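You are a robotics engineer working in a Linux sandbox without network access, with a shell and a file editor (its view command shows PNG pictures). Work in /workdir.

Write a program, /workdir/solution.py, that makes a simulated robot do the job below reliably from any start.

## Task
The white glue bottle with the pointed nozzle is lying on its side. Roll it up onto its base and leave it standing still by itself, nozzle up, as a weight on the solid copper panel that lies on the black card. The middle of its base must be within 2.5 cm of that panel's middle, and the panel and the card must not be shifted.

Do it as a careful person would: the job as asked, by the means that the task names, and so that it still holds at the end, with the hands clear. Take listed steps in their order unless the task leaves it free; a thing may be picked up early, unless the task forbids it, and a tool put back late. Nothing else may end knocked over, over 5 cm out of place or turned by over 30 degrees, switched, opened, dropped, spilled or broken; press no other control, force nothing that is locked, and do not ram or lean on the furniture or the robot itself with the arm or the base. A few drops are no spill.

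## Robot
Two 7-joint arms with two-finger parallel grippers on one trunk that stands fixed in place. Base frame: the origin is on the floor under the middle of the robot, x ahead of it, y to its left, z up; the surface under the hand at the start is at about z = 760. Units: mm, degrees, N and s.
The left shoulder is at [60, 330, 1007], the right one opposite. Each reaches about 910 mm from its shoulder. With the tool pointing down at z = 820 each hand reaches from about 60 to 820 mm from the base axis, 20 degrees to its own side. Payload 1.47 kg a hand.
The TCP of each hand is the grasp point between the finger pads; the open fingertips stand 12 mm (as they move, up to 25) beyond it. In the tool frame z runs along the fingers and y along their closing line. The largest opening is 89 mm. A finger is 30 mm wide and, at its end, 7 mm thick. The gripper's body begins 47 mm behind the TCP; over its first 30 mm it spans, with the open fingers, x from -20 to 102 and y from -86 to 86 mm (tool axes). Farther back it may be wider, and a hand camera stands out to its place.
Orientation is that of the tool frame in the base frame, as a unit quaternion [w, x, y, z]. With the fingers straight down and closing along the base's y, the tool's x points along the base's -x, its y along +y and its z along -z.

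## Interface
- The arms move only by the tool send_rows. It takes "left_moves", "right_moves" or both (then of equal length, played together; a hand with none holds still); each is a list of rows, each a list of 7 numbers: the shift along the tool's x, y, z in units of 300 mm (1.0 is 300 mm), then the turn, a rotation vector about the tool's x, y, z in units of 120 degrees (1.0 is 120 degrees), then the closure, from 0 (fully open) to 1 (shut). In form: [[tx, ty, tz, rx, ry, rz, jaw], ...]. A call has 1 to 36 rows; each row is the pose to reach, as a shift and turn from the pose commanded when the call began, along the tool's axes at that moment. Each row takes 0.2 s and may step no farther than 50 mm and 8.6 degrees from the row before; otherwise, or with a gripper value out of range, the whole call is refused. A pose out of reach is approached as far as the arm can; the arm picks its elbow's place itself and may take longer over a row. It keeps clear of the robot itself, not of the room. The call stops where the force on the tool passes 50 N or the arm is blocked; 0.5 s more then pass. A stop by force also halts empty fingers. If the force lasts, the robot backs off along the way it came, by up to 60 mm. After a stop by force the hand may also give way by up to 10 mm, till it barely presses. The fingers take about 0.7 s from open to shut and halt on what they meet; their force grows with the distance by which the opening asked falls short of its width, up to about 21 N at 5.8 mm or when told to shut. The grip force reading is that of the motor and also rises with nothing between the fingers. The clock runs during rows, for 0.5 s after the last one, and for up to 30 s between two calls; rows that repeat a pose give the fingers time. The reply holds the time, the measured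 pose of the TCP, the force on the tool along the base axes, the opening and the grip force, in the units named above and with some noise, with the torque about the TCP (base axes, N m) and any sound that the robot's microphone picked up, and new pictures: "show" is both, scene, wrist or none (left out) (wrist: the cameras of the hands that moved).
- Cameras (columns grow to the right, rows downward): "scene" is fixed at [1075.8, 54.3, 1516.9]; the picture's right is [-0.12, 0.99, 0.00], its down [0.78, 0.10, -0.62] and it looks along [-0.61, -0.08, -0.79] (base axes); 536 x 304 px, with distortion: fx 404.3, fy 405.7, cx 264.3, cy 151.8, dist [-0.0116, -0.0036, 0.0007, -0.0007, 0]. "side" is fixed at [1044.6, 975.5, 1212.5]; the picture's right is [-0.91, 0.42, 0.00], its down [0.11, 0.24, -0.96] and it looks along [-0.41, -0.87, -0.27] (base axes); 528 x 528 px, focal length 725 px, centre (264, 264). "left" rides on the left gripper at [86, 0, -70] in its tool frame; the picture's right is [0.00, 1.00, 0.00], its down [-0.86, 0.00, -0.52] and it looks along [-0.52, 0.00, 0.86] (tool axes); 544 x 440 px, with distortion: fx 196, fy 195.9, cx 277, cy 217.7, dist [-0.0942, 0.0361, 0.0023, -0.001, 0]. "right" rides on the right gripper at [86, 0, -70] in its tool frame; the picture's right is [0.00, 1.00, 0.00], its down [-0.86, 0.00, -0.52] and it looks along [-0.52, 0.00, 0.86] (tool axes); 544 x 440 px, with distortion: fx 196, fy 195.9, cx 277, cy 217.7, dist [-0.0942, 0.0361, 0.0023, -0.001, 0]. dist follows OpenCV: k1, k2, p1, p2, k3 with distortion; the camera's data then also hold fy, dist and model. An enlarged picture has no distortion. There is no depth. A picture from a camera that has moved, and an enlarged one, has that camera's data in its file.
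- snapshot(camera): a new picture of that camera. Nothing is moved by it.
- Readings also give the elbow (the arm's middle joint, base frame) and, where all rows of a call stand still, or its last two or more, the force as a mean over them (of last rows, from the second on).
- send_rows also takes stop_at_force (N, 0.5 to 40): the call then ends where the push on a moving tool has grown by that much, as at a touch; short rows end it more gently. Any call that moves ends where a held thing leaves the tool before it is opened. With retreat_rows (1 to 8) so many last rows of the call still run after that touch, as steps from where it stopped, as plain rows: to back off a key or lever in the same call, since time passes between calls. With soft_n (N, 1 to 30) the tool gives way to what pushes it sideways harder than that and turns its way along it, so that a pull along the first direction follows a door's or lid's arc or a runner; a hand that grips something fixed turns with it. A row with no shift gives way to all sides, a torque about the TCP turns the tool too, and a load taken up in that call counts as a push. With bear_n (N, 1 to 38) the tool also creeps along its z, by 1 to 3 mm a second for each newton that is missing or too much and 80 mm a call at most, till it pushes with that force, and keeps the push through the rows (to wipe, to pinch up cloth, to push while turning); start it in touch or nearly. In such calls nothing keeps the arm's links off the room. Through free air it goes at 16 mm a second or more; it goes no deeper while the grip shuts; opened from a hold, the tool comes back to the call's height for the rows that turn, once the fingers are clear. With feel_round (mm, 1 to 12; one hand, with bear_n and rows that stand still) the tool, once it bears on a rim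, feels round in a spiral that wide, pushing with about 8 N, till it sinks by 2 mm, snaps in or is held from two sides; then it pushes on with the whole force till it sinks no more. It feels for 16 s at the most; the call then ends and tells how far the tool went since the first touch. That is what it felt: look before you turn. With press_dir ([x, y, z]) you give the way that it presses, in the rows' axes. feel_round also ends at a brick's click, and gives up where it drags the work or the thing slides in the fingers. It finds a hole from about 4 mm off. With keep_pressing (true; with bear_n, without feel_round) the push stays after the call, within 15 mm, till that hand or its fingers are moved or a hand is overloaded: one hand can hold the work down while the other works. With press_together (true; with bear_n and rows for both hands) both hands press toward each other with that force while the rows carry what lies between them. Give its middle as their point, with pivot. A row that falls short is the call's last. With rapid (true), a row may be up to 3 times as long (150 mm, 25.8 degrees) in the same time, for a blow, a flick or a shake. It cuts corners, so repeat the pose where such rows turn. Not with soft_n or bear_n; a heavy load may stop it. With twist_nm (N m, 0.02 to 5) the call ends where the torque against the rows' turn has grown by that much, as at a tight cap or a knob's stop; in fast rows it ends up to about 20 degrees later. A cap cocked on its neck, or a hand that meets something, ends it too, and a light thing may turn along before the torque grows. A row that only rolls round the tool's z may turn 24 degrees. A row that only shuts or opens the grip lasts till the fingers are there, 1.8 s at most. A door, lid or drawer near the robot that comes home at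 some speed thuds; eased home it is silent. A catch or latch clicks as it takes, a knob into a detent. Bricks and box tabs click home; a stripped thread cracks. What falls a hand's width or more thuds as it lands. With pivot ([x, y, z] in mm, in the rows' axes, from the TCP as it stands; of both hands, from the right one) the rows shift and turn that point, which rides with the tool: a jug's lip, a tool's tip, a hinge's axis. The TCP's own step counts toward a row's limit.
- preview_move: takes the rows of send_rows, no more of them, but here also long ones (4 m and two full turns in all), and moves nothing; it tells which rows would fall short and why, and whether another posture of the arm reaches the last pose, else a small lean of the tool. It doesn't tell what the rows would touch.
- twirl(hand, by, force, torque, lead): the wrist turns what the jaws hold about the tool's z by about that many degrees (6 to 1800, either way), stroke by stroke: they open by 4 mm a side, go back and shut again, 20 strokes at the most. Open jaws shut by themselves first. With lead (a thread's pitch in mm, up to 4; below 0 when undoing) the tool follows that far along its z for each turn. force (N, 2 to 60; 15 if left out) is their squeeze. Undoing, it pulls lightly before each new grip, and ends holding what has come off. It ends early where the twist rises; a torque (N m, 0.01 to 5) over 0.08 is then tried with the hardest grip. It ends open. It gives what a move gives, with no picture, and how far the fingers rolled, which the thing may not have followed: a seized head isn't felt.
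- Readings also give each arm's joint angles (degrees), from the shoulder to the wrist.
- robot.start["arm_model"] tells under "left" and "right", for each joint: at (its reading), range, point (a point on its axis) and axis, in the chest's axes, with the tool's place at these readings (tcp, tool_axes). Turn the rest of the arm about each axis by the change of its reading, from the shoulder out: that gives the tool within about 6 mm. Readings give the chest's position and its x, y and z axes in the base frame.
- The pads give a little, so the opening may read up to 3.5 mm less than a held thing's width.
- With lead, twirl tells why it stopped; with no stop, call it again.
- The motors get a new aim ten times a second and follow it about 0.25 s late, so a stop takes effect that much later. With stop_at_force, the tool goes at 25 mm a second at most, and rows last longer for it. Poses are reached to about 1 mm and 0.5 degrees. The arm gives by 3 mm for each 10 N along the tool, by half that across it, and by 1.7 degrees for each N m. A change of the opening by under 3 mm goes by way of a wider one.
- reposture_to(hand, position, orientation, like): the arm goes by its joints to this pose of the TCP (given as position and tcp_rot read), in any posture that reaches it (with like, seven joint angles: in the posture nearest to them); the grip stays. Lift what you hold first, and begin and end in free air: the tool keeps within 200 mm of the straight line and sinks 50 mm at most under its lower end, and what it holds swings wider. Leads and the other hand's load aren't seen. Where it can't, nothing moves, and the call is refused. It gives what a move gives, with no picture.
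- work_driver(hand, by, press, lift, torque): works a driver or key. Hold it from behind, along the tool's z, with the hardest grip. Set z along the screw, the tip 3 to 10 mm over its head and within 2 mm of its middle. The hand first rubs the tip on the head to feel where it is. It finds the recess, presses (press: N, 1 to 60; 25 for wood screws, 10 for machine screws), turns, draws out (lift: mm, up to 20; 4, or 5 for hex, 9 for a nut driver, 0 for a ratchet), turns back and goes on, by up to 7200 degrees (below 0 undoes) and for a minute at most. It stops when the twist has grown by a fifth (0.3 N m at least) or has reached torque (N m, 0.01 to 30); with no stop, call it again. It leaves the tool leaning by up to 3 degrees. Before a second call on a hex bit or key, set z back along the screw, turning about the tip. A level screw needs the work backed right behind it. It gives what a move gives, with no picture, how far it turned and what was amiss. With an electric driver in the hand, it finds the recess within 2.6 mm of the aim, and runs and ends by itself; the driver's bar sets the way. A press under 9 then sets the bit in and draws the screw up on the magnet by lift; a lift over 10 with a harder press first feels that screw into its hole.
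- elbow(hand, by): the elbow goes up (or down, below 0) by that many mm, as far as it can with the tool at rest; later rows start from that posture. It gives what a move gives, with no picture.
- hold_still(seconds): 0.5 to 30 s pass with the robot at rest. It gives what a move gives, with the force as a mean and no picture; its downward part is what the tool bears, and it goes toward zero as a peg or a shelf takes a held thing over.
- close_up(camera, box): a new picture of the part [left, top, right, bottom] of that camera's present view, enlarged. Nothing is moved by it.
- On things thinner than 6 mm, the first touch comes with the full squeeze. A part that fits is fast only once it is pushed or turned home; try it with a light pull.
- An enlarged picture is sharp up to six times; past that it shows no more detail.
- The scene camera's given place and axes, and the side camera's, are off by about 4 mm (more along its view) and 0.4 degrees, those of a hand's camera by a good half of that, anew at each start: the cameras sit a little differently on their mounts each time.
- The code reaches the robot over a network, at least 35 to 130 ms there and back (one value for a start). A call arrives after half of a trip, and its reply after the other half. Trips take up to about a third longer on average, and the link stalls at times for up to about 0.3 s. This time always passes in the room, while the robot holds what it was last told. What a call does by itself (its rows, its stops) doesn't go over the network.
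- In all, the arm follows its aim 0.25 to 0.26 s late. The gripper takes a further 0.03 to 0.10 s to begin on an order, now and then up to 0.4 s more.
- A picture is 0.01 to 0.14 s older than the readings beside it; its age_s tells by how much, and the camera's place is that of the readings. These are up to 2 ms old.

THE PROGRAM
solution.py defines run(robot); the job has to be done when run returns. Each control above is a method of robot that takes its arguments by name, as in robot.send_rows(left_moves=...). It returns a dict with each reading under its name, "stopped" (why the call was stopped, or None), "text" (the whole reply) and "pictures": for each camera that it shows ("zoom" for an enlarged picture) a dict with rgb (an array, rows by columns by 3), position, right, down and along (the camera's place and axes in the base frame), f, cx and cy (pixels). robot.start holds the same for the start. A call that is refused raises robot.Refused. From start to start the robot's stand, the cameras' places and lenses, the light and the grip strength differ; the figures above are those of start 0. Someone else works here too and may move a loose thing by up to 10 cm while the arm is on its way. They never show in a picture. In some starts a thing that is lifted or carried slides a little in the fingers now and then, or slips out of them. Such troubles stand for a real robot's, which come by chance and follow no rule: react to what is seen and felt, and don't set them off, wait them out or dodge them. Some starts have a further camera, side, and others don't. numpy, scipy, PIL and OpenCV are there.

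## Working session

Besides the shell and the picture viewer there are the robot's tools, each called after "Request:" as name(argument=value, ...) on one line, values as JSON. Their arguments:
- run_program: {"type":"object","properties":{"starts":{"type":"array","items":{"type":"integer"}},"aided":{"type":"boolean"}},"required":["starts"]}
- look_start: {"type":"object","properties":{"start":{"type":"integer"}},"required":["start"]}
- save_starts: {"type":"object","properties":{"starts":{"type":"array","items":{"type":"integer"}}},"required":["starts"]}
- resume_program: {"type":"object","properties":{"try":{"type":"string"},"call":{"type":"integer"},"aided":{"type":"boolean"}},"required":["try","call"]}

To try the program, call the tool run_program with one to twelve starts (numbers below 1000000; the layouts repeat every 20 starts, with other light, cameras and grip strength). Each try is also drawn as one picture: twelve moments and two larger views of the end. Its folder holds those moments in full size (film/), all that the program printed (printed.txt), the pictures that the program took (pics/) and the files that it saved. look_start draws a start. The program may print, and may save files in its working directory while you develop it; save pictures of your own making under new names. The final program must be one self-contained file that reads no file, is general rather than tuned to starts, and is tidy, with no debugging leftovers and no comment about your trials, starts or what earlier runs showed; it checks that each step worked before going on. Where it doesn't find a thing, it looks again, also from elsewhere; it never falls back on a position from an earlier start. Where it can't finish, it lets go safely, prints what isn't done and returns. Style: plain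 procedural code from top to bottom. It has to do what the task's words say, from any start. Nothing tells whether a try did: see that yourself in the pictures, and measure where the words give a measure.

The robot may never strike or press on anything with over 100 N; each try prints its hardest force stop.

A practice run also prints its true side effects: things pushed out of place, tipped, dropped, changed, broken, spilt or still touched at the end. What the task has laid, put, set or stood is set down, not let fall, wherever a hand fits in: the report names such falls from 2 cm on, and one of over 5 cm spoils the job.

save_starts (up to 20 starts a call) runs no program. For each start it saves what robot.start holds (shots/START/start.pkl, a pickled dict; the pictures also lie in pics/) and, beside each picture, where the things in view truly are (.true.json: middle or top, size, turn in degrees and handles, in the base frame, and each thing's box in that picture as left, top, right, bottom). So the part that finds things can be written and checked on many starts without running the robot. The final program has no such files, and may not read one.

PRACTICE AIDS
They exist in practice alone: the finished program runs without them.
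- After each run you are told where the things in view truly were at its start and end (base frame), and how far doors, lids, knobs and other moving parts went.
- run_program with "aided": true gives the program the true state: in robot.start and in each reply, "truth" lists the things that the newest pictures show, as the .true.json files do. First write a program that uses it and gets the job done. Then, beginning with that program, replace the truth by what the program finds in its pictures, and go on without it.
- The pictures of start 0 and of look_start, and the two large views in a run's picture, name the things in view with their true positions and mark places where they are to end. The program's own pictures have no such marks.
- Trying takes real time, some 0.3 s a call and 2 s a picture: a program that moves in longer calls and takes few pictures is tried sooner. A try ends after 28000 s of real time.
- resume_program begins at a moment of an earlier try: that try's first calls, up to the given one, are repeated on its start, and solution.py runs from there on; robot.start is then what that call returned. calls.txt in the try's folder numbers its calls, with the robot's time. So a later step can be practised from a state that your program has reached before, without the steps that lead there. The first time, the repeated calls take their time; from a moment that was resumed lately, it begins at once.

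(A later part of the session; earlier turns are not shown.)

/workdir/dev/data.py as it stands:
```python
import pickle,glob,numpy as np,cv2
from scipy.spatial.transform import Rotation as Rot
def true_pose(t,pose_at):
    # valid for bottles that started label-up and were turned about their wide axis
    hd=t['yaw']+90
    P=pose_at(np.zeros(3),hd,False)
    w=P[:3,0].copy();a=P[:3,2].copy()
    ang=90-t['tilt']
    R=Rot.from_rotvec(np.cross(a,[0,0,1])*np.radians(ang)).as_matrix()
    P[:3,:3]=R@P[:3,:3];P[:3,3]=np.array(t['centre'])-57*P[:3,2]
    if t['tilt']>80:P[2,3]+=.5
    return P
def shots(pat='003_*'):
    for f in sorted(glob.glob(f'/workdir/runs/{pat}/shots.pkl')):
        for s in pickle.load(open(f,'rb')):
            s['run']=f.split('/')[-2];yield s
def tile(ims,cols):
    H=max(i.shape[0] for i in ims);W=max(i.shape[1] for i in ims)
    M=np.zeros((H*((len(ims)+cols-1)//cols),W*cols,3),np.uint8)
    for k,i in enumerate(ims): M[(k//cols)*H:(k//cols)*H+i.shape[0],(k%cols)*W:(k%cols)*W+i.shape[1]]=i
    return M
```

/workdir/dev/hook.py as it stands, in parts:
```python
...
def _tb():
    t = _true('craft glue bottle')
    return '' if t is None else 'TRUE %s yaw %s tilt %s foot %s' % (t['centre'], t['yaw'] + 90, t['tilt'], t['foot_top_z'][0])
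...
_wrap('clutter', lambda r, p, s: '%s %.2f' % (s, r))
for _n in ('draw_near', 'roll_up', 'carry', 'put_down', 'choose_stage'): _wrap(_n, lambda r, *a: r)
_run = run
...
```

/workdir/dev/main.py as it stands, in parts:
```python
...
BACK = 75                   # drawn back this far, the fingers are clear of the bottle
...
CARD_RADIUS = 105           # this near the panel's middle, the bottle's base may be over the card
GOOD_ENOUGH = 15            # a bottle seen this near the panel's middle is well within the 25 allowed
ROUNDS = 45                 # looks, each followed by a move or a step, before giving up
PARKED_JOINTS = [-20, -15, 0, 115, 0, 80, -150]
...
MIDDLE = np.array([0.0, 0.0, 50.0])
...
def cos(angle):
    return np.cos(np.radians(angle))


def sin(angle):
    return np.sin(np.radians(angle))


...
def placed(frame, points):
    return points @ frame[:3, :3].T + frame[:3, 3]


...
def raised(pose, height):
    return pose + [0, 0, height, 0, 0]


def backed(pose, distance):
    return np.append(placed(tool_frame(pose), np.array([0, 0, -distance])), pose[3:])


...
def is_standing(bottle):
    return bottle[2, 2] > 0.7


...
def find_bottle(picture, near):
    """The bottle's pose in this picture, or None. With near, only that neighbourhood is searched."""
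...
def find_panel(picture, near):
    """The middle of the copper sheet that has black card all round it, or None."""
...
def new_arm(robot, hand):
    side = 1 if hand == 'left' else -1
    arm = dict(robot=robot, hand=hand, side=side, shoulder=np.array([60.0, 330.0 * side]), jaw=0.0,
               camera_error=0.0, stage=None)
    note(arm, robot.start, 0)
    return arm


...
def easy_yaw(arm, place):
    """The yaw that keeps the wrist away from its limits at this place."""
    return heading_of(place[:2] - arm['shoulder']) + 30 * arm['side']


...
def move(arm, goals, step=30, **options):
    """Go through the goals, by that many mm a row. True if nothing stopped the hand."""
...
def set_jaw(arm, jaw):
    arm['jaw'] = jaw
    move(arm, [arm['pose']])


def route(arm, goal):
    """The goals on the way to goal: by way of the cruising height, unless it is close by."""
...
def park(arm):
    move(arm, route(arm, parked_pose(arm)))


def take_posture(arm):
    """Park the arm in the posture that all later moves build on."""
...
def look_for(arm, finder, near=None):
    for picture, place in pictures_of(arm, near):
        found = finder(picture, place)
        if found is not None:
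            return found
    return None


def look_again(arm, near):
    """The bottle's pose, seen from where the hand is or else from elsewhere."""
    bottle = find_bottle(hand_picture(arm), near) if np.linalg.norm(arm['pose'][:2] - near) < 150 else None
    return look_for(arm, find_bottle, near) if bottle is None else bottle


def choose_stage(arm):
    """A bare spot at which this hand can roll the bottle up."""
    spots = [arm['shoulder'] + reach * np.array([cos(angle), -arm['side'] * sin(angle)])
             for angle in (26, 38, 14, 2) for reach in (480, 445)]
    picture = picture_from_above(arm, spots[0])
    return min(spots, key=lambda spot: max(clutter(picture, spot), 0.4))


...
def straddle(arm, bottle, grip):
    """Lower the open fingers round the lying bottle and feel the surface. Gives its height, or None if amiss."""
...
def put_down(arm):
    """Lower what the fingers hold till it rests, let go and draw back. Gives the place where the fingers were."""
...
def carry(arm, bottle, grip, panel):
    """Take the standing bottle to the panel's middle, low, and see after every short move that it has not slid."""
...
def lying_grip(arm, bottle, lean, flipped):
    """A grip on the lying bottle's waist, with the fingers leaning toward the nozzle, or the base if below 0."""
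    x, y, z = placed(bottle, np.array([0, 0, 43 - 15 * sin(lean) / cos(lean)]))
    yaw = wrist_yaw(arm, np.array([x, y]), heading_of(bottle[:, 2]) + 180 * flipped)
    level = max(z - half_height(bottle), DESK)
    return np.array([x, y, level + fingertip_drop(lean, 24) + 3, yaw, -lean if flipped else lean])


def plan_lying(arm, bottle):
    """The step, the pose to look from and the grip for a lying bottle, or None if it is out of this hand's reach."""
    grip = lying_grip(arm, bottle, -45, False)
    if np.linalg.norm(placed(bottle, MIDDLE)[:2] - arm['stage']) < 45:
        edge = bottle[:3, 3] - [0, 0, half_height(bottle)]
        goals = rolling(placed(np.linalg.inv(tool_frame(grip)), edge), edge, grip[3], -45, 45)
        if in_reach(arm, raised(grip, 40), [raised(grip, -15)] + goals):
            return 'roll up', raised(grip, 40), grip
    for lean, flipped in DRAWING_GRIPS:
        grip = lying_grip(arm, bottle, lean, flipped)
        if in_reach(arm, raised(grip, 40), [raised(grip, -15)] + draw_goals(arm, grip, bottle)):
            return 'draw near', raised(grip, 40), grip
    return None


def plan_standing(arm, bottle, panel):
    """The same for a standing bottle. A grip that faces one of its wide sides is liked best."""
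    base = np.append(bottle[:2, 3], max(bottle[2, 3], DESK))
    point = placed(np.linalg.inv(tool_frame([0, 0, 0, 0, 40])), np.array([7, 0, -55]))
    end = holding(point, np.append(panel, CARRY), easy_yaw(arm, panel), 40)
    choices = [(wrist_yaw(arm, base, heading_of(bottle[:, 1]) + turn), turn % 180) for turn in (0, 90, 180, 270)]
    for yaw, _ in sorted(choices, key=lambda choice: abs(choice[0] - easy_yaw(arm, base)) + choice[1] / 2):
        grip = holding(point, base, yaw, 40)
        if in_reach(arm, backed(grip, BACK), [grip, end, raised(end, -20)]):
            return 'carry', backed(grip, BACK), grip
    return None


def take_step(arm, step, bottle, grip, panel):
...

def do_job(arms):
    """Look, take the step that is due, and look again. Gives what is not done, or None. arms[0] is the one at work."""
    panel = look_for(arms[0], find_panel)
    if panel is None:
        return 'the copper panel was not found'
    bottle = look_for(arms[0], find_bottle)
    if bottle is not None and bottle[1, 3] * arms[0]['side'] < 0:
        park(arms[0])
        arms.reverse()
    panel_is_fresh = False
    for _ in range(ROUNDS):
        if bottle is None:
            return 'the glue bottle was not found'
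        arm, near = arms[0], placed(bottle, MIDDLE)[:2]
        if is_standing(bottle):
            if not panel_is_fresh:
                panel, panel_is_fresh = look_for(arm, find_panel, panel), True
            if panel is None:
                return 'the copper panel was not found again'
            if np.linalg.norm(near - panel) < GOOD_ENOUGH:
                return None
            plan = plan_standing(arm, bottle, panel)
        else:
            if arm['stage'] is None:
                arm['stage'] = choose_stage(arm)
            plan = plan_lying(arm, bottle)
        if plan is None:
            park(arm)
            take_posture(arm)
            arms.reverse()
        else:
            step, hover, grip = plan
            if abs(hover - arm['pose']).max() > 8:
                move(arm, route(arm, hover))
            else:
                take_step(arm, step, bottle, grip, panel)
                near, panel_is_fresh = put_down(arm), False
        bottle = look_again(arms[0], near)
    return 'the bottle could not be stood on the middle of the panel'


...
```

```bash
cd /workdir; python3 - <<'E'
s=open('dev/main.py').read()
def rep(a,b):
    global s
    assert s.count(a)==1,(s.count(a),a)
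    s=s.replace(a,b)
rep("GOOD_ENOUGH = 15            # a bottle seen this near the panel's middle is well within the 25 allowed\n",
    "ALLOWED = 25                # between the middles of the bottle's base and of the panel\n"
    "GOOD_ENOUGH = 15            # the same, less a margin for the cameras' errors\n")
rep("def choose_stage(arm):",'''def looks_amiss(robot):
    """True if the scene camera shows the bottle lying, or standing away from the panel's middle."""
    picture = robot.snapshot(camera='scene')['pictures']['scene']
    panel = find_panel(picture, None)
    bottle = find_bottle(picture, panel)
    if panel is None or bottle is None:
        return False
    return not is_standing(bottle) or np.linalg.norm(bottle[:2, 3] - panel) > ALLOWED


def choose_stage(arm):''')
i=s.index("def do_job(arms):")
s=s[:i]+'''def do_job(arms):
    """Look, take the step that is due, and look again. Gives what is not done, or None. arms[0] is the one at work."""
    panel = look_for(arms[0], find_panel)
    if panel is None:
        return 'the copper panel was not found'
    bottle = look_for(arms[0], find_bottle)
    if bottle is not None and bottle[1, 3] * arms[0]['side'] < 0:
        park(arms[0])
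        arms.reverse()
    panel_is_fresh = False
    for _ in range(ROUNDS):
        if bottle is None:
            return 'the glue bottle was not found'
        arm, near = arms[0], placed(bottle, MIDDLE)[:2]
        if is_standing(bottle) and not panel_is_fresh:
            panel, panel_is_fresh = look_for(arm, find_panel, panel), True
            if panel is None:
                return 'the copper panel was not found again'
        if is_standing(bottle) and np.linalg.norm(near - panel) < GOOD_ENOUGH:
            park(arm)
            if not looks_amiss(arm['robot']):
                return None
            bottle, panel_is_fresh = look_again(arm, near), False
            continue
        if not is_standing(bottle) and arm['stage'] is None:
            arm['stage'] = choose_stage(arm)
        step, hover, grip = plan_standing(arm, bottle, panel) if is_standing(bottle) else plan_lying(arm, bottle)
        if step is None:
            park(arm)
            take_posture(arm)
            arms.reverse()
        elif abs(hover - arm['pose']).max() > 8:
            move(arm, route(arm, hover))
        else:
            take_step(arm, step, bottle, grip, panel)
            near, panel_is_fresh = put_down(arm), False
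        bottle = look_again(arms[0], near)
    return 'the bottle could not be stood on the middle of the panel'


def run(robot):
    arms = [new_arm(robot, 'right'), new_arm(robot, 'left')]
    for arm in arms[::-1]:
        take_posture(arm)
    try:
        problem = do_job(arms)
    except robot.Refused as refusal:
        problem = f'the robot refused a move ({refusal})'
    if problem is None:
        print('The glue bottle stands on the copper panel.')
        return
    if arms[0]['jaw'] > 0:
        put_down(arms[0])
    park(arms[0])
    print(f'Not done: {problem}.')
'''
rep("""            return 'draw near', raised(grip, 40), grip
    return None
""","""            return 'draw near', raised(grip, 40), grip
    return None, None, None
""")
rep("""            return 'carry', backed(grip, BACK), grip
    return None
""","""            return 'carry', backed(grip, BACK), grip
    return None, None, None
""")
rep("for a lying bottle, or None if it is out of this hand's reach.","for a lying bottle; no step if it is out of this hand's reach.")
open('dev/main.py','w').write(s)
E
cat > dev/prep.py <<'E'

# ---- development harness: lays the bottle in an awkward pose first
import os as _os, re as _re
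def _settle(arm, near, planner):
    for _ in range(8):
        bottle = look_again(arm, near); near = placed(bottle, MIDDLE)[:2]
        step, hover, grip = planner(bottle)
        if abs(hover - arm['pose']).max() > 8: move(arm, route(arm, hover))
        else: return step, bottle, grip
def _to_stage(arm, near):
    while True:
        step, bottle, grip = _settle(arm, near, lambda b: plan_lying(arm, b))
        take_step(arm, step, bottle, grip, None); near = put_down(arm)
        if step == 'draw near': return near
def _stand(arm, near):
    while True:
        step, bottle, grip = _settle(arm, near, lambda b: plan_lying(arm, b))
        take_step(arm, step, bottle, grip, None); near = put_down(arm)
        b = look_again(arm, near); near = placed(b, MIDDLE)[:2]
        if is_standing(b): return near, b
def _lay(arm, near, target, turn):
    def planner(b):
        g = lying_grip(arm, b, 20, False); return 'x', raised(g, 40), g
    step, bottle, grip = _settle(arm, near, planner)
    straddle(arm, bottle, grip); set_jaw(arm, 1)
    p = arm['pose'].copy(); p[2] = 760 + 55
    q = np.array([target[0], target[1], p[2], p[3] + turn, p[4]])
    move(arm, [p, q]); return put_down(arm)
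def prepare(robot):
    print('cwd', _os.getcwd(), file=_LOG)
    key = int(round(abs(robot.start['left_position'][0]) * 10))
    m = _re.search(r'start(\d+)', _os.getcwd())
    case = CASES[int(m[1]) % len(CASES)] if m else CASES[key % len(CASES)]
    print('CASE', case, file=_LOG); print('CASE', case)
    arms = [new_arm(robot, 'right'), new_arm(robot, 'left')]
    for arm in arms[::-1]: take_posture(arm)
    arm = arms[0]
    panel = look_for(arm, find_panel); b = look_for(arm, find_bottle); near = placed(b, MIDDLE)[:2]
    panel = look_for(arm, find_panel, panel)
    arm['stage'] = choose_stage(arm)
    if case[0] == 'lay':
        _lay(arm, near, panel + case[1], case[2])
    elif case[0] == 'topple':
        near, b = _stand(arm, near)
        d = np.array([cos(case[1]), sin(case[1])])
        set_jaw(arm, 1)
        yaw = easy_yaw(arm, near)
        a = np.array([*(near - 45 * d), 760 + 92, yaw, 0]); c = np.array([*(near + 22 * d), 760 + 92, yaw, 0])
        move(arm, route(arm, a)); move(arm, [c], step=6); move(arm, [raised(c, 80)]); set_jaw(arm, 0)
    elif case[0] == 'stand':
        near, b = _stand(arm, near)
        step, bottle, grip = _settle(arm, near, lambda b: plan_standing(arm, b, panel))
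        carry(arm, bottle, grip, panel + case[1]); put_down(arm)
    park(arm)
    r = robot.hold_still(seconds=1)
    s = robot.snapshot(camera='scene')
    robot.r.start.update({k: v for k, v in r.items() if k.startswith(('left_', 'right_'))})
    print('PREPARED', _tb(), file=_LOG); print('PREPARED', _tb())
    return robot.r
CASES = [('lay', (-20, 0), 0), ('lay', (-60, -10), 70), ('topple', 180), ('topple', 90), ('stand', (-35, 10)), ('lay', (-190, 60), 120)]
E
sed -i "s/^for _n in ('draw_near', 'roll_up', 'carry', 'put_down', 'choose_stage')/for _n in ('draw_near', 'roll_up', 'carry', 'put_down', 'choose_stage', 'looks_amiss')/" dev/hook.py
cat dev/main.py dev/hook.py dev/prep.py > solution.py; python3 -c "import solution"; awk 'length>120{print FILENAME": "FNR": "length}' dev/main.py
```

```text
(no output)
```

Request:
run_program(starts=[60,61,62,63,64,65], aided=true)

```text
start 60: the program ran to its end; ended at 190 s after 137 calls; force stops 0; side effects: none; picture: runs/008_start60/film.png
truly, at the start (base frame, mm): craft glue bottle middle [758.0, -145.0, 780.0], turned -99.0 degrees; copper spacer panel middle [637.0, 95.0, 766.0], turned -93.0 degrees; black card panel middle [637.0, 97.0, 765.0], turned -94.0 degrees; copper art deco frame middle [646.0, -4.0, 765.0], turned -95.0 degrees; long copper strip middle [674.0, 288.0, 765.0], turned 100.0 degrees; white background panel middle [665.0, -300.0, 760.0], turned -92.0 degrees; glass craft mat middle [741.0, 97.0, 762.0], turned -90.0 degrees; clear glue cap middle [777.0, 211.0, 781.0], turned -90.0 degrees; cream card base middle [625.0, -455.0, 760.0], turned -88.0 degrees
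truly, at the end (base frame, mm): craft glue bottle middle [640.0, 97.0, 823.0], turned -83.0 degrees; copper spacer panel middle [637.0, 95.0, 766.0], turned -93.0 degrees; cream card base middle [625.0, -455.0, 760.0], turned -88.0 degrees
truly, parts that move: tweezer leg turns from 0 (shut) to 4 (open) degrees: -0 at the start, -0 to -0 on the way, -0 at the end
CASE ('lay', (-20, 0), 0)
PREPARED TRUE [638.0, 95.0, 781.0] yaw -8.0 tilt 90 foot 765.0
The glue bottle stands on the copper panel.

start 61: the program ran to its end; ended at 218 s after 148 calls; force stops 0; side effects: none; picture: runs/008_start61/film.png
truly, at the start (base frame, mm): craft glue bottle middle [808.0, -195.0, 780.0], turned -99.0 degrees; copper spacer panel middle [687.0, 45.0, 766.0], turned -93.0 degrees; white background panel middle [715.0, -350.0, 760.0], turned -92.0 degrees; cream card base middle [675.0, -505.0, 760.0], turned -88.0 degrees; cream greeting label middle [805.0, -335.0, 760.0], turned -87.0 degrees; black card panel middle [687.0, 47.0, 765.0], turned -94.0 degrees; kraft gift tag middle [805.0, -435.0, 760.0], turned -94.0 degrees; copper art deco frame middle [696.0, -54.0, 765.0], turned -95.0 degrees; long copper strip middle [724.0, 238.0, 765.0], turned 100.0 degrees; red ink pad lid middle [900.0, -340.0, 774.0], turned -90.0 degrees; red ink pad middle [900.0, -340.0, 767.0], turned -90.0 degrees; tweezer leg middle [868.0, -168.0, 771.0], turned to -0.0 degrees (shut 0.0, open 4.0); green ink pad lid middle [900.0, -440.0, 774.0], turned -90.0 degrees; steel craft tweezers middle [866.0, -171.0, 768.0], turned -122.0 degrees; green ink pad middle [900.0, -440.0, 767.0], turned -90.0 degrees
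truly, at the end (base frame, mm): craft glue bottle middle [692.0, 45.0, 823.0], turned -94.0 degrees; copper spacer panel middle [688.0, 44.0, 766.0], turned -94.0 degrees
truly, parts that move: tweezer leg turns from 0 (shut) to 4 (open) degrees: -0 at the start, -0 to -0 on the way, -0 at the end
CASE ('lay', (-60, -10), 70)
PREPARED TRUE [646.0, 30.0, 781.0] yaw 60.0 tilt 90 foot 765.0
The glue bottle stands on the copper panel.

start 62: the program ran to its end; ended at 333 s after 206 calls; force stops 0; side effects: none; picture: runs/008_start62/film.png
truly, at the start (base frame, mm): craft glue bottle middle [808.0, -145.0, 780.0], turned -99.0 degrees; copper spacer panel middle [687.0, 95.0, 766.0], turned -93.0 degrees; black card panel middle [687.0, 97.0, 765.0], turned -94.0 degrees; copper art deco frame middle [696.0, -4.0, 765.0], turned -95.0 degrees; white background panel middle [715.0, -300.0, 760.0], turned -92.0 degrees; glass craft mat middle [791.0, 97.0, 762.0], turned -90.0 degrees
truly, at the end (base frame, mm): craft glue bottle middle [694.0, 97.0, 823.0], turned 103.0 degrees; copper spacer panel middle [687.0, 95.0, 766.0], turned -94.0 degrees
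truly, parts that move: tweezer leg turns from 0 (shut) to 4 (open) degrees: -0 at the start, -0 to -0 on the way, -0 at the end
CASE ('topple', 180)
PREPARED TRUE [365.0, -110.0, 775.0] yaw -3.0 tilt 90 foot 759.0
The glue bottle stands on the copper panel.

start 63: the program ran to its end; ended at 194 s after 130 calls; force stops 0; side effects: none; picture: runs/008_start63/film.png
truly, at the start (base frame, mm): craft glue bottle middle [758.0, -145.0, 780.0], turned -99.0 degrees; copper spacer panel middle [637.0, 95.0, 766.0], turned -93.0 degrees; white background panel middle [665.0, -300.0, 760.0], turned -92.0 degrees; cream card base middle [625.0, -455.0, 760.0], turned -88.0 degrees; black card panel middle [637.0, 97.0, 765.0], turned -94.0 degrees; cream greeting label middle [755.0, -285.0, 760.0], turned -87.0 degrees; copper art deco frame middle [646.0, -4.0, 765.0], turned -95.0 degrees; kraft gift tag middle [755.0, -385.0, 760.0], turned -94.0 degrees; long copper strip middle [674.0, 288.0, 765.0], turned 100.0 degrees; short copper strip middle [680.0, 313.0, 766.0], turned 68.0 degrees; tweezer leg middle [818.0, -118.0, 771.0], turned to -0.0 degrees (shut 0.0, open 4.0); steel craft tweezers middle [816.0, -121.0, 768.0], turned -122.0 degrees; glass craft mat middle [741.0, 97.0, 762.0], turned -90.0 degrees; red ink pad lid middle [850.0, -290.0, 774.0], turned -90.0 degrees
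truly, at the end (base frame, mm): craft glue bottle middle [638.0, 97.0, 823.0], turned -83.0 degrees; copper spacer panel middle [637.0, 95.0, 766.0], turned -93.0 degrees; cream card base middle [625.0, -455.0, 760.0], turned -88.0 degrees
truly, parts that move: tweezer leg turns from 0 (shut) to 4 (open) degrees: -0 at the start, -0 to -0 on the way, -0 at the end
CASE ('topple', 90)
PREPARED TRUE [403.0, -76.0, 817.0] yaw -10.0 tilt 0 foot 760.0
The glue bottle stands on the copper panel.

start 64: the program ran to its end; ended at 286 s after 199 calls; force stops 0; side effects: none; picture: runs/008_start64/film.png
truly, at the start (base frame, mm): craft glue bottle middle [808.0, -195.0, 780.0], turned -99.0 degrees; copper spacer panel middle [687.0, 45.0, 766.0], turned -93.0 degrees; black card panel middle [687.0, 47.0, 765.0], turned -94.0 degrees; copper art deco frame middle [696.0, -54.0, 765.0], turned -95.0 degrees; long copper strip middle [724.0, 238.0, 765.0], turned 100.0 degrees; short copper strip middle [730.0, 262.0, 766.0], turned 68.0 degrees; white background panel middle [715.0, -350.0, 760.0], turned -92.0 degrees; glass craft mat middle [791.0, 47.0, 762.0], turned -90.0 degrees
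truly, at the end (base frame, mm): craft glue bottle middle [686.0, 44.0, 823.0], turned -83.0 degrees; copper spacer panel middle [687.0, 45.0, 766.0], turned -93.0 degrees
truly, parts that move: tweezer leg turns from 0 (shut) to 4 (open) degrees: -0 at the start, -0 to -0 on the way, -0 at the end
CASE ('stand', (-35, 10))
PREPARED TRUE [656.0, 54.0, 823.0] yaw 3.0 tilt 0 foot 766.0
The glue bottle stands on the copper panel.

start 65: the program ran to its end; ended at 214 s after 148 calls; force stops 0; side effects: none; picture: runs/008_start65/film.png
truly, at the start (base frame, mm): craft glue bottle middle [808.0, -145.0, 780.0], turned -99.0 degrees; copper spacer panel middle [687.0, 95.0, 766.0], turned -93.0 degrees; white background panel middle [715.0, -300.0, 760.0], turned -92.0 degrees; cream card base middle [675.0, -455.0, 760.0], turned -88.0 degrees; cream greeting label middle [805.0, -285.0, 760.0], turned -87.0 degrees; black card panel middle [687.0, 97.0, 765.0], turned -94.0 degrees; kraft gift tag middle [805.0, -385.0, 760.0], turned -94.0 degrees; copper art deco frame middle [696.0, -4.0, 765.0], turned -95.0 degrees; long copper strip middle [724.0, 288.0, 765.0], turned 100.0 degrees; red ink pad lid middle [900.0, -290.0, 774.0], turned -90.0 degrees; tweezer leg middle [868.0, -118.0, 771.0], turned to -0.0 degrees (shut 0.0, open 4.0); red ink pad middle [900.0, -290.0, 767.0], turned -90.0 degrees; steel craft tweezers middle [866.0, -122.0, 768.0], turned -122.0 degrees; glass craft mat middle [791.0, 97.0, 762.0], turned -90.0 degrees; green ink pad lid middle [900.0, -390.0, 774.0], turned -90.0 degrees; green ink pad middle [900.0, -390.0, 767.0], turned -90.0 degrees
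truly, at the end (base frame, mm): craft glue bottle middle [687.0, 95.0, 823.0], turned -80.0 degrees; copper spacer panel middle [687.0, 95.0, 766.0], turned -93.0 degrees
truly, parts that move: tweezer leg turns from 0 (shut) to 4 (open) degrees: -0 at the start, -0 to -0 on the way, -0 at the end
CASE ('lay', (-190, 60), 120)
PREPARED TRUE [625.0, 55.0, 781.0] yaw 65.0 tilt 90 foot 765.0
The glue bottle stands on the copper panel.
```

```bash
cd /workdir; for s in 60 61 62 63 64 65; do echo == $s; awk '/PREPARED/{f=1} f' runs/008_start$s/log.txt | grep -E "^(find_bottle|draw_near|roll_up|carry|looks_amiss|straddle|find_panel)|preview|REACH|left the tool" | cut -c1-150 | tail -n +1 | awk '{print}' | (if [ $s = 62 ]; then cat; else tail -3; fi); done; echo; awk '/PREPARED/{exit} 1' runs/008_start65/log.txt | tail -12 | cut -c1-220
```

```text
== 60
find_panel t=190.1 (0.2s) [625.3  92.4] [637.0, 95.0, 766.0]
find_bottle t=190.1 (7.5s) [630.4  92.4 818.7] hd 6 tilt 0 spin 0.0 merit 0.65 TRUE [640.0, 97.0, 823.0] yaw 7.0 tilt 0 foot 766.0
looks_amiss t=190.1 (8.7s) False
== 61
find_panel t=218.3 (0.1s) [691.3  33.5] [688.0, 44.0, 766.0]
find_bottle t=218.3 (6.5s) [694.4  34.4 816.1] hd -7 tilt 0 spin 0.0 merit 0.82 TRUE [692.0, 45.0, 823.0] yaw -4.0 tilt 0 foot 766.0
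looks_amiss t=218.3 (7.4s) False
== 62
find_panel t=109.9 (0.1s) [691.4  91.8] [687.0, 95.0, 766.0]
find_bottle t=109.9 (12.9s) [ 372.7 -108.2  774.3] hd 176 tilt 90 spin -0.0 merit 0.80 TRUE [365.0, -110.0, 775.0] yaw -3.0 tilt 90 foot 759.0
find_bottle t=135.0 (2.6s) [ 363.3 -111.5  774.8] hd 177 tilt 90 spin -0.0 merit 0.92 TRUE [365.0, -110.0, 775.0] yaw -3.0 tilt 90 foot 759.0
find_bottle t=138.6 (5.1s) [ 363.3 -111.7  774.7] hd 177 tilt 90 spin -0.0 merit 0.92 TRUE [365.0, -110.0, 775.0] yaw -3.0 tilt 90 foot 759.0
straddle t=149.9 (4.1s) 760.3775842988495 cam 0.0
draw_near t=160.0 (12.1s) None
find_bottle t=165.2 (5.4s) [ 509.8 -224.9  774.7] hd -15 tilt 90 spin -0.0 merit 0.94 TRUE [506.0, -226.0, 775.0] yaw 165.0 tilt 90 foot 759.0
find_bottle t=173.3 (5.2s) [ 506.7 -223.6  771.4] hd -14 tilt 90 spin -0.0 merit 0.92 TRUE [506.0, -226.0, 775.0] yaw 165.0 tilt 90 foot 759.0
straddle t=184.8 (3.6s) 760.1081169079632 cam -4.8
roll_up t=194.2 (16.7s) None
find_bottle t=198.8 (4.3s) [ 441.8 -206.3  813.9] hd 0 tilt 0 spin 0.0 merit 0.69 TRUE [437.0, -207.0, 817.0] yaw 165.0 tilt 0 foot 760.0
find_panel t=207.4 (0.1s) [692.7  98.5] [687.0, 95.0, 766.0]
find_bottle t=211.7 (6.2s) [ 436.6 -205.4  817.6] hd 1 tilt 0 spin 0.0 merit 0.68 TRUE [437.0, -207.0, 817.0] yaw 165.0 tilt 0 foot 760.0
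carry t=225.8 (12.0s) None
find_bottle t=231.4 (3.5s) [ 445.2 -205.6  818.4] hd 6 tilt 0 spin 0.0 merit 0.71 TRUE [446.0, -207.0, 817.0] yaw 172.0 tilt 0 foot 760.0
find_panel t=238.8 (0.1s) [693.1  98.5] [687.0, 95.0, 766.0]
find_bottle t=243.4 (3.8s) [ 440.7 -206.   818.4] hd 147 tilt 0 spin 0.0 merit 0.72 TRUE [446.0, -207.0, 817.0] yaw 172.0 tilt 0 foot 760.0
find_bottle t=251.5 (3.8s) [ 448.  -206.1  817. ] hd 162 tilt 0 spin 0.0 merit 0.75 TRUE [446.0, -207.0, 817.0] yaw 172.0 tilt 0 foot 760.0
find_bottle t=256.9 (4.2s) [ 447.2 -205.7  817.3] hd 163 tilt 0 spin 0.0 merit 0.78 TRUE [446.0, -207.0, 817.0] yaw 172.0 tilt 0 foot 760.0
carry t=312.8 (77.6s) None
find_bottle t=320.0 (5.6s) [694.2  98.2 823.3] hd 35 tilt 0 spin 0.0 merit 0.76 TRUE [694.0, 97.0, 823.0] yaw 193.0 tilt 0 foot 766.0
find_panel t=327.7 (0.1s) [692.4  98.5] [687.0, 95.0, 766.0]
find_panel t=332.9 (0.1s) [691.5  92. ] [687.0, 95.0, 766.0]
find_bottle t=332.9 (6.4s) [698.7  96.6 817.9] hd 13 tilt 0 spin 0.0 merit 0.96 TRUE [694.0, 97.0, 823.0] yaw 193.0 tilt 0 foot 766.0
looks_amiss t=332.9 (7.4s) False
== 63
find_panel t=194.2 (0.1s) [632.9  98.9] [637.0, 95.0, 766.0]
find_bottle t=194.2 (8.8s) [634.5 100.7 815.8] hd -178 tilt 0 spin 0.0 merit 0.81 TRUE [638.0, 97.0, 823.0] yaw 7.0 tilt 0 foot 766.0
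looks_amiss t=194.2 (9.8s) False
== 64
find_panel t=285.6 (0.1s) [691.1  48.7] [687.0, 45.0, 766.0]
find_bottle t=285.6 (7.2s) [684.8  42.5 812.6] hd -171 tilt 0 spin 0.0 merit 0.74 TRUE [686.0, 44.0, 823.0] yaw 7.0 tilt 0 foot 766.0
looks_amiss t=285.6 (8.1s) False
== 65
find_panel t=213.6 (0.1s) [686.   92.6] [687.0, 95.0, 766.0]
find_bottle t=213.6 (5.1s) [686.6  91.6 815.7] hd 5 tilt 0 spin 0.0 merit 0.85 TRUE [687.0, 95.0, 823.0] yaw 10.0 tilt 0 foot 766.0
looks_amiss t=213.6 (6.1s) False

   send r t=33.0 [790.0, -141.7, 796.9] w 88.9 F [1.0, 0.5, -0.4] J [  10   57   10   65  -25   42 -141]  
   send r t=36.1 [790.2, -141.0, 781.5] w 88.9 F [-0.7, -0.1, 0.4] J [  10   59   10   64  -25   41 -141] stopped in row 13 (right hand): the force on the tool changed by as much as was asked; the commanded 
   send r t=36.9 [789.9, -141.3, 794.5] w 88.9 F [-0.1, -1.4, -0.2] J [  10   58   10   64  -25   42 -141]  
straddle t=36.9 (7.3s) 765.093386400684 cam 0.0
   send r t=38.2 [789.8, -141.0, 797.0] w 40.5 F [-1.1, 0.2, 0.3] J [  10   57   10   65  -24   42 -141]  
   send r t=41.6 [616.4, 39.1, 813.8] w 40.5 F [-0.1, 0.1, -0.7] J [ -22   90   92   90  -92   72 -175]  REACH
   send r t=45.9 [616.5, 38.9, 797.6] w 40.5 F [0.4, 0.9, 0.7] J [ -22   89   89   90  -91   69 -175] stopped in row 18 (right hand): the force on the tool changed by as much as was asked; the commanded 
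   send r t=47.2 [616.5, 38.8, 797.6] w 53.5 F [0.6, 0.6, 0.6] J [ -22   89   88   90  -91   68 -175]  
   send r t=48.5 [615.8, 38.6, 797.4] w 88.5 F [-0.8, 0.4, -0.6] J [ -22   89   89   90  -90   69 -176]  
   send r t=49.9 [603.6, 16.3, 869.3] w 88.5 F [0.4, -0.4, -0.6] J [ -27   84   95   95  -86   74 -175]  
put_down t=49.9 (9.2s) [616.5  38.8]
   send r t=55.3 [330.3, -429.6, 1050.7] w 88.5 F [-0.2, 0.7, 0.9] J [-96  88 141 129 -51 126 -84]  
```

View /workdir/runs/008_start62/film.png

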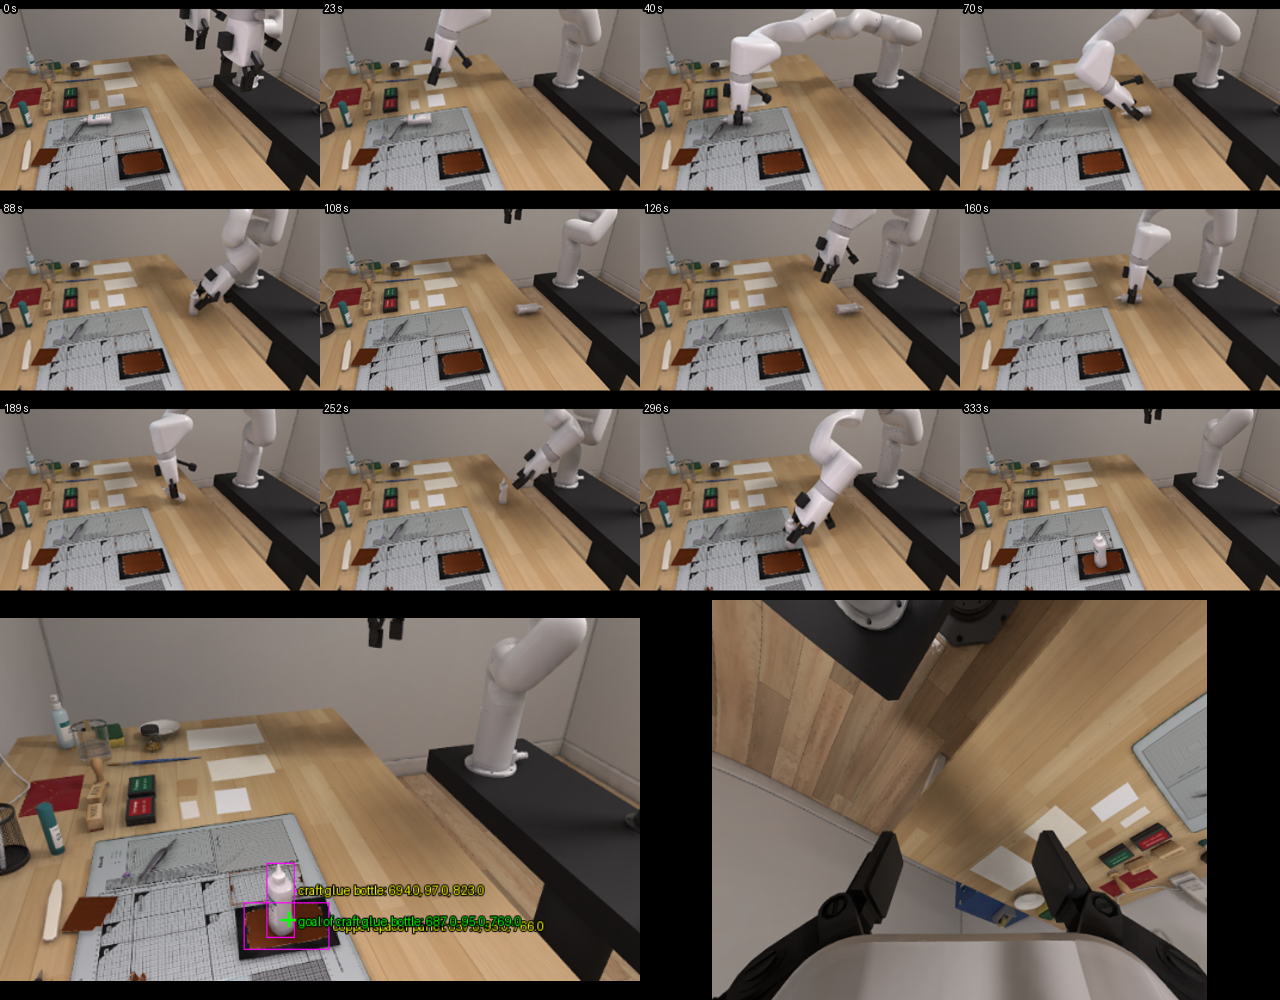

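```bash
cd /workdir; awk '/PREPARED/{f=1} f' runs/008_start62/log.txt | awk '/straddle t=184/{g=1} g' | cut -c1-190 | head -52
```

```text
straddle t=184.8 (3.6s) 760.1081169079632 cam -4.8
   send r t=186.5 [508.7, -224.4, 790.1] w 40.8 F [-0.2, 0.3, -0.2] J [ -11   49   23   82    1   93 -155]  
see_held t=186.5 (1.3s) [ 508.1 -221.2  776.7] hd -14 tilt 90 spin -0.0 d=[ 0.7  2.7 -0.2] up 45 merit 0.71 TRUE [506.0, -224.0, 776.0] yaw 167.0 tilt 90 foot 759.0
   send r t=189.1 [484.4, -218.2, 818.5] w 40.8 F [-0.4, -0.3, -0.1] J [ -13   17   26  123   -2   54 -151]  
see_held t=189.1 (1.9s) [ 491.3 -217.9  806.1] hd -14 tilt 58 spin -0.0 d=[-0.6 -0.9 -0. ] up 45 merit 0.77 TRUE [489.0, -220.0, 805.0] yaw 167.0 tilt 58 foot 761.0
   send r t=191.8 [450.7, -210.1, 827.6] w 40.8 F [-0.7, 0.7, -1.3] J [ -11   -4   29  153  -28   16 -121]  
see_held t=191.8 (1.3s) [ 461.6 -211.1  819.6] hd -15 tilt 22 spin 0.0 d=[-2.2 -1.1  3.5] up 41 merit 0.58 TRUE [462.0, -213.0, 818.0] yaw 166.0 tilt 26 foot 760.0
   send r t=194.2 [422.9, -201.8, 821.4] w 40.8 F [0.9, -0.7, -1.4] J [ -20   -9   47  158 -106   23  -38]  
see_held t=194.2 (1.6s) [ 436.4 -204.   819.1] hd -14 tilt 3 spin -0.0 d=[-1.6 -1.7  2.7] up 42 merit 0.58 TRUE [437.0, -206.0, 818.0] yaw 165.0 tilt 2 foot 760.0
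roll_up t=194.2 (16.7s) None
   send r t=195.7 [422.8, -202.1, 820.6] w 40.8 F [-0.5, 0.1, 0.4] J [ -20   -8   47  158 -107   24  -36] stopped in row 3 (right hand): the force on the tool changed by as much as was asked
   send r t=196.5 [423.9, -202.0, 820.6] w 53.6 F [0.4, 0.1, 1.0] J [ -20   -8   47  157 -106   25  -37]  
   send r t=197.4 [422.5, -201.9, 820.4] w 88.3 F [0.1, -0.3, 0.3] J [ -20   -8   47  158 -107   24  -36]  
   send r t=198.8 [371.1, -190.3, 872.5] w 88.3 F [0.3, -0.6, 0.5] J [  1 -34  35 171 -64  17 -70]  
put_down t=198.8 (5.2s) [ 423.9 -202. ]
find_bottle t=198.8 (4.3s) [ 441.8 -206.3  813.9] hd 0 tilt 0 spin 0.0 merit 0.69 TRUE [437.0, -207.0, 817.0] yaw 165.0 tilt 0 foot 760.0
   send r t=207.4 [623.9, 50.3, 936.1] w 88.3 F [0.2, -0.5, -0.4] J [  34   31    4   86  -18   48 -137]  
find_panel t=207.4 (0.1s) [692.7  98.5] [687.0, 95.0, 766.0]
   send r t=211.7 [387.6, -205.9, 871.6] w 88.3 F [0.5, -0.1, 0.0] J [ -14  -34   36  176  -39   -7 -117]  
find_bottle t=211.7 (6.2s) [ 436.6 -205.4  817.6] hd 1 tilt 0 spin 0.0 merit 0.68 TRUE [437.0, -207.0, 817.0] yaw 165.0 tilt 0 foot 760.0
   send r t=216.4 [380.8, -205.6, 873.1] w 88.3 F [-0.3, -0.7, 0.6] J [ -10  -36   32  178  -40   -6 -117]  
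   send r t=221.0 [431.0, -205.9, 815.0] w 88.3 F [-0.1, 0.3, -0.7] J [  10   -3    8  154 -132   14  -34]  
   send r t=222.3 [430.7, -206.1, 814.9] w 40.5 F [-0.6, 1.5, -0.6] J [  10   -4    8  154 -132   14  -35]  
see_held t=222.3 (1.5s) [ 436.4 -203.9  818.5] hd 1 tilt 0 spin -0.0 d=[-0.5  1.4 -0.7] up 40 merit 0.55 TRUE [437.0, -206.0, 817.0] yaw 165.0 tilt 0 foot 760.0
   send r t=224.0 [430.2, -206.2, 833.2] w 40.5 F [-0.4, -0.7, -1.0] J [   8   -7    7  154 -127   10  -40]  
see_held t=224.0 (1.3s) [ 435.2 -204.1  817.6] hd 1 tilt 3 spin 0.0 d=[10.8 -0.2 16. ] up 37 merit 0.71 TRUE [436.0, -206.0, 817.0] yaw 170.0 tilt 0 foot 760.0
   send r t=225.8 [433.0, -207.2, 851.5] w 40.9 F [-0.3, 0.4, -0.1] J [   3  -11    9  156 -106    6  -64]  
see_held t=225.8 (1.4s) [ 439.9 -205.   818.7] hd 1 tilt 12 spin 0.0 d=[-1.8  0.3 21.2] up 25 merit 0.68 TRUE [442.0, -207.0, 818.0] yaw 172.0 tilt 3 foot 760.0
carry t=225.8 (12.0s) None
   send r t=227.5 [433.2, -207.1, 851.6] w 40.4 F [0.4, 0.0, -0.5] J [   3  -11    9  156 -107    6  -63] stopped in row 3 (right hand): the force on the tool changed by as much as was asked
   send r t=228.8 [432.1, -206.8, 851.5] w 53.7 F [0.7, -0.2, -0.4] J [   3  -11    9  156 -106    6  -64]  
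   send r t=230.0 [432.1, -206.8, 851.5] w 88.7 F [0.1, 0.0, 0.7] J [   3  -11    9  156 -106    6  -64]  
   send r t=231.4 [385.0, -206.7, 910.2] w 88.7 F [-0.1, 0.4, 0.2] J [  22  -38   -3  172  -53   17 -114]  
put_down t=231.4 (3.9s) [ 432.1 -206.8]
find_bottle t=231.4 (3.5s) [ 445.2 -205.6  818.4] hd 6 tilt 0 spin 0.0 merit 0.71 TRUE [446.0, -207.0, 817.0] yaw 172.0 tilt 0 foot 760.0
   send r t=238.8 [625.9, 50.0, 936.1] w 88.7 F [-0.2, 0.5, -0.5] J [  46   32  -11   85   -6   47 -144]  
find_panel t=238.8 (0.1s) [693.1  98.5] [687.0, 95.0, 766.0]
   send r t=243.4 [389.5, -211.1, 873.1] w 88.7 F [0.0, -0.1, 0.3] J [ -28  -34   37  173  -66  -18 -103]  
find_bottle t=243.4 (3.8s) [ 440.7 -206.   818.4] hd 147 tilt 0 spin 0.0 merit 0.72 TRUE [446.0, -207.0, 817.0] yaw 172.0 tilt 0 foot 760.0
   send r t=251.5 [394.7, -174.9, 874.3] w 88.7 F [-0.4, 0.3, 0.3] J [ 23 -15  19 155 -56  42 -61]  
find_bottle t=251.5 (3.8s) [ 448.  -206.1  817. ] hd 162 tilt 0 spin 0.0 merit 0.75 TRUE [446.0, -207.0, 817.0] yaw 172.0 tilt 0 foot 760.0
   send r t=256.9 [395.5, -189.5, 873.1] w 88.7 F [0.9, 0.5, -1.0] J [ 20 -22  12 163 -69  27 -71]  
find_bottle t=256.9 (4.2s) [ 447.2 -205.7  817.3] hd 163 tilt 0 spin 0.0 merit 0.78 TRUE [446.0, -207.0, 817.0] yaw 172.0 tilt 0 foot 760.0
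   send r t=262.1 [394.5, -189.4, 873.3] w 88.7 F [0.1, 0.3, 0.5] J [ 20 -23  12 164 -69  26 -71]  
   send r t=265.7 [441.4, -205.4, 813.0] w 88.7 F [0.4, 0.2, 0.4] J [  12   -2   11  154 -101   24  -46]  
   send r t=267.1 [440.9, -204.5, 813.2] w 40.0 F [0.6, -0.4, -0.5] J [  12   -2   11  154 -100   24  -46]  
see_held t=267.1 (1.4s) [ 446.1 -203.9  818.8] hd 163 tilt 0 spin -0.0 d=[ 0.3  1.4 -2.1] up 40 merit 0.54 TRUE [446.0, -206.0, 817.0] yaw 172.0 tilt 0 foot 760.0
   send r t=268.9 [440.4, -204.3, 831.1] w 40.0 F [0.0, 0.3, 0.2] J [ 12  -6  10 155 -95  23 -53]  
see_held t=268.9 (1.3s) [ 444.8 -203.5  836.2] hd 164 tilt 1 spin 0.0 d=[ 0.2 -0.2  0.5] up 39 merit 0.58 TRUE [446.0, -206.0, 835.0] yaw 173.0 tilt 0 foot 778.0
   send r t=271.6 [466.8, -172.0, 831.1] w 40.0 F [0.7, -1.0, -1.5] J [ 14   0  12 148 -91  25 -55]  
see_held t=271.6 (1.3s) [ 472.1 -171.5  836.5] hd 165 tilt 1 spin 0.0 d=[ 0.9 -0.3 -0.6] up 41 merit 0.58 TRUE [472.0, -174.0, 835.0] yaw 174.0 tilt 1 foot 777.0
   send r t=274.2 [491.7, -143.4, 828.4] w 40.0 F [0.3, -0.2, -0.8] J [ 14   6  13 142 -92  25 -57]  
```

```bash
cd /workdir; ls runs shots | tr '\n' ' '; echo; cat dev/t7.py | head -40; cat dev/util.py; for d in runs/00[1-4]*; do echo $d; grep -iE "moved|glue" $d/printed.txt 2>/dev/null | head -3 | cut -c1-160; done
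```

```text
runs: 002_start0 003_start0 003_start1 003_start16 003_start19 003_start2 003_start3 004_start0 004_start16 004_start3 005_start1 006_start0 006_start2 006_start3 006_start4 006_start5 006_start6 006_start7 006_start8 007_start10 007_start11 007_start12 007_start13 007_start14 007_start15 007_start17 007_start18 007_start20 007_start21 007_start22 007_start9 008_start60 008_start61 008_start62 008_start63 008_start64 008_start65  shots: 0 1 10 11 12 13 14 15 16 17 18 19 2 3 4 5 6 7 8 9 
import sys,time,json,glob,pickle
import numpy as np,cv2
import main as m
from data import *
from vis import pose_at
cv2.setNumThreads(1)
np.set_printoptions(precision=0,suppress=True)
def cases():
    for s in range(20):
        d=pickle.load(open(f'/workdir/shots/{s}/start.pkl','rb'))
        th=json.load(open(glob.glob(f'/workdir/shots/{s}/pics/*scene.true.json')[0]))['things']
        t=[t for t in th if t['name']=='craft glue bottle'][0];p=[t for t in th if t['name']=='copper spacer panel'][0]
        for cam in('scene','side'):yield f'{cam}{s}',d['pictures'][cam],true_pose(t,pose_at),p,None
    for s in shots():
        T=true_pose(s['bottle'],pose_at)
        if s['name'] in('a0','ah','b0','bh','end'):yield s['run']+s['name'],s['pics']['right'],T,s['panel'],None if s['name']=='a0' else s['tcp'][:2]+([70,0] if s['name']=='end' else 0)
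for name,pic,T,p,near in list(cases())[int(sys.argv[1])::2]:
    t=time.time();B=m.find_bottle(pic,near);t1=time.time();P=m.find_panel(pic,None)
    if B is not None:
        mer=m.merits(m.view_toward(pic,m.placed(B,m.MIDDLE)),B,B[None],m.FINE)[0]
    print(name,'%.1fs'%(t1-t),None if B is None else '%s ang %.0f roll %.1f merit %.2f'%(m.placed(B,m.MIDDLE)-m.placed(T,m.MIDDLE),np.degrees(np.arccos(min(1,B[:3,2]@T[:3,2]))),abs(B[:3,0]@T[:3,0]),mer),'| panel',None if P is None else P-p['centre'][:2],flush=True)
import json,pickle,numpy as np,cv2
from PIL import Image
def loadpic(path):
    c=json.load(open(path+'.json'))
    for k in ('position','right','down','along','dist'):
        if k in c: c[k]=np.array(c[k],float)
    c['rgb']=np.array(Image.open(path+'.png').convert('RGB'));return c
def proj(c,P):
    v=P-c['position'];z=v@c['along'];x=v@c['right']/z;y=v@c['down']/z
    if 'dist' in c:
        k1,k2,p1,p2,k3=c['dist'];r=x*x+y*y;g=1+r*(k1+r*(k2+r*k3))
        x,y=x*g+2*p1*x*y+p2*(r+2*x*x),y*g+p1*(r+2*y*y)+2*p2*x*y
    return np.stack([c['cx']+c['f']*x,c['cy']+c.get('fy',c['f'])*y],-1)
def samp(c,P):
    uv=proj(c,P).astype(np.float32);return cv2.remap(c['rgb'],uv[...,0],uv[...,1],cv2.INTER_CUBIC)
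runs/002_start0
{'stopped': None, 'text': 'right hand would fall short: row 9, 10, 11 (row 9: the arm is stretched; short by 4.0 mm and 0.0 degrees; no clear posture reaches th
{'stopped': None, 'text': 'every row is in reach', 'every row is in reach': '', 'truth': [{'name': 'craft glue bottle', 'centre': [758.0, -145.0, 780.0], 'size'
runs/003_start0
runs/003_start1
runs/003_start16
runs/003_start19
runs/003_start2
runs/003_start3
runs/004_start0
runs/004_start16
runs/004_start3
```

Request:
save_starts(starts=[200,201,202,203,204,205,206,207,208,209,210,211,212,213,214,215,216,217,218,219])

```text
shots/200: start.pkl, pics/000_scene.true.json, pics/000_right.true.json, pics/000_left.true.json, pics/000_side.true.json
shots/201: start.pkl, pics/000_scene.true.json, pics/000_right.true.json, pics/000_left.true.json, pics/000_side.true.json
shots/202: start.pkl, pics/000_scene.true.json, pics/000_right.true.json, pics/000_left.true.json, pics/000_side.true.json
shots/203: start.pkl, pics/000_scene.true.json, pics/000_right.true.json, pics/000_left.true.json, pics/000_side.true.json
shots/204: start.pkl, pics/000_scene.true.json, pics/000_right.true.json, pics/000_left.true.json, pics/000_side.true.json
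shots/205: start.pkl, pics/000_scene.true.json, pics/000_right.true.json, pics/000_left.true.json, pics/000_side.true.json
shots/206: start.pkl, pics/000_scene.true.json, pics/000_right.true.json, pics/000_left.true.json, pics/000_side.true.json
shots/207: start.pkl, pics/000_scene.true.json, pics/000_right.true.json, pics/000_left.true.json, pics/000_side.true.json
shots/208: start.pkl, pics/000_scene.true.json, pics/000_right.true.json, pics/000_left.true.json, pics/000_side.true.json
shots/209: start.pkl, pics/000_scene.true.json, pics/000_right.true.json, pics/000_left.true.json, pics/000_side.true.json
shots/210: start.pkl, pics/000_scene.true.json, pics/000_right.true.json, pics/000_left.true.json, pics/000_side.true.json
shots/211: start.pkl, pics/000_scene.true.json, pics/000_right.true.json, pics/000_left.true.json, pics/000_side.true.json
shots/212: start.pkl, pics/000_scene.true.json, pics/000_right.true.json, pics/000_left.true.json, pics/000_side.true.json
shots/213: start.pkl, pics/000_scene.true.json, pics/000_right.true.json, pics/000_left.true.json, pics/000_side.true.json
shots/214: start.pkl, pics/000_scene.true.json, pics/000_right.true.json, pics/000_left.true.json, pics/000_side.true.json
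shots/215: start.pkl, pics/000_scene.true.json, pics/000_right.true.json, pics/000_left.true.json, pics/000_side.true.json
shots/216: start.pkl, pics/000_scene.true.json, pics/000_right.true.json, pics/000_left.true.json, pics/000_side.true.json
shots/217: start.pkl, pics/000_scene.true.json, pics/000_right.true.json, pics/000_left.true.json, pics/000_side.true.json
shots/218: start.pkl, pics/000_scene.true.json, pics/000_right.true.json, pics/000_left.true.json, pics/000_side.true.json
shots/219: start.pkl, pics/000_scene.true.json, pics/000_right.true.json, pics/000_left.true.json, pics/000_side.true.json
```

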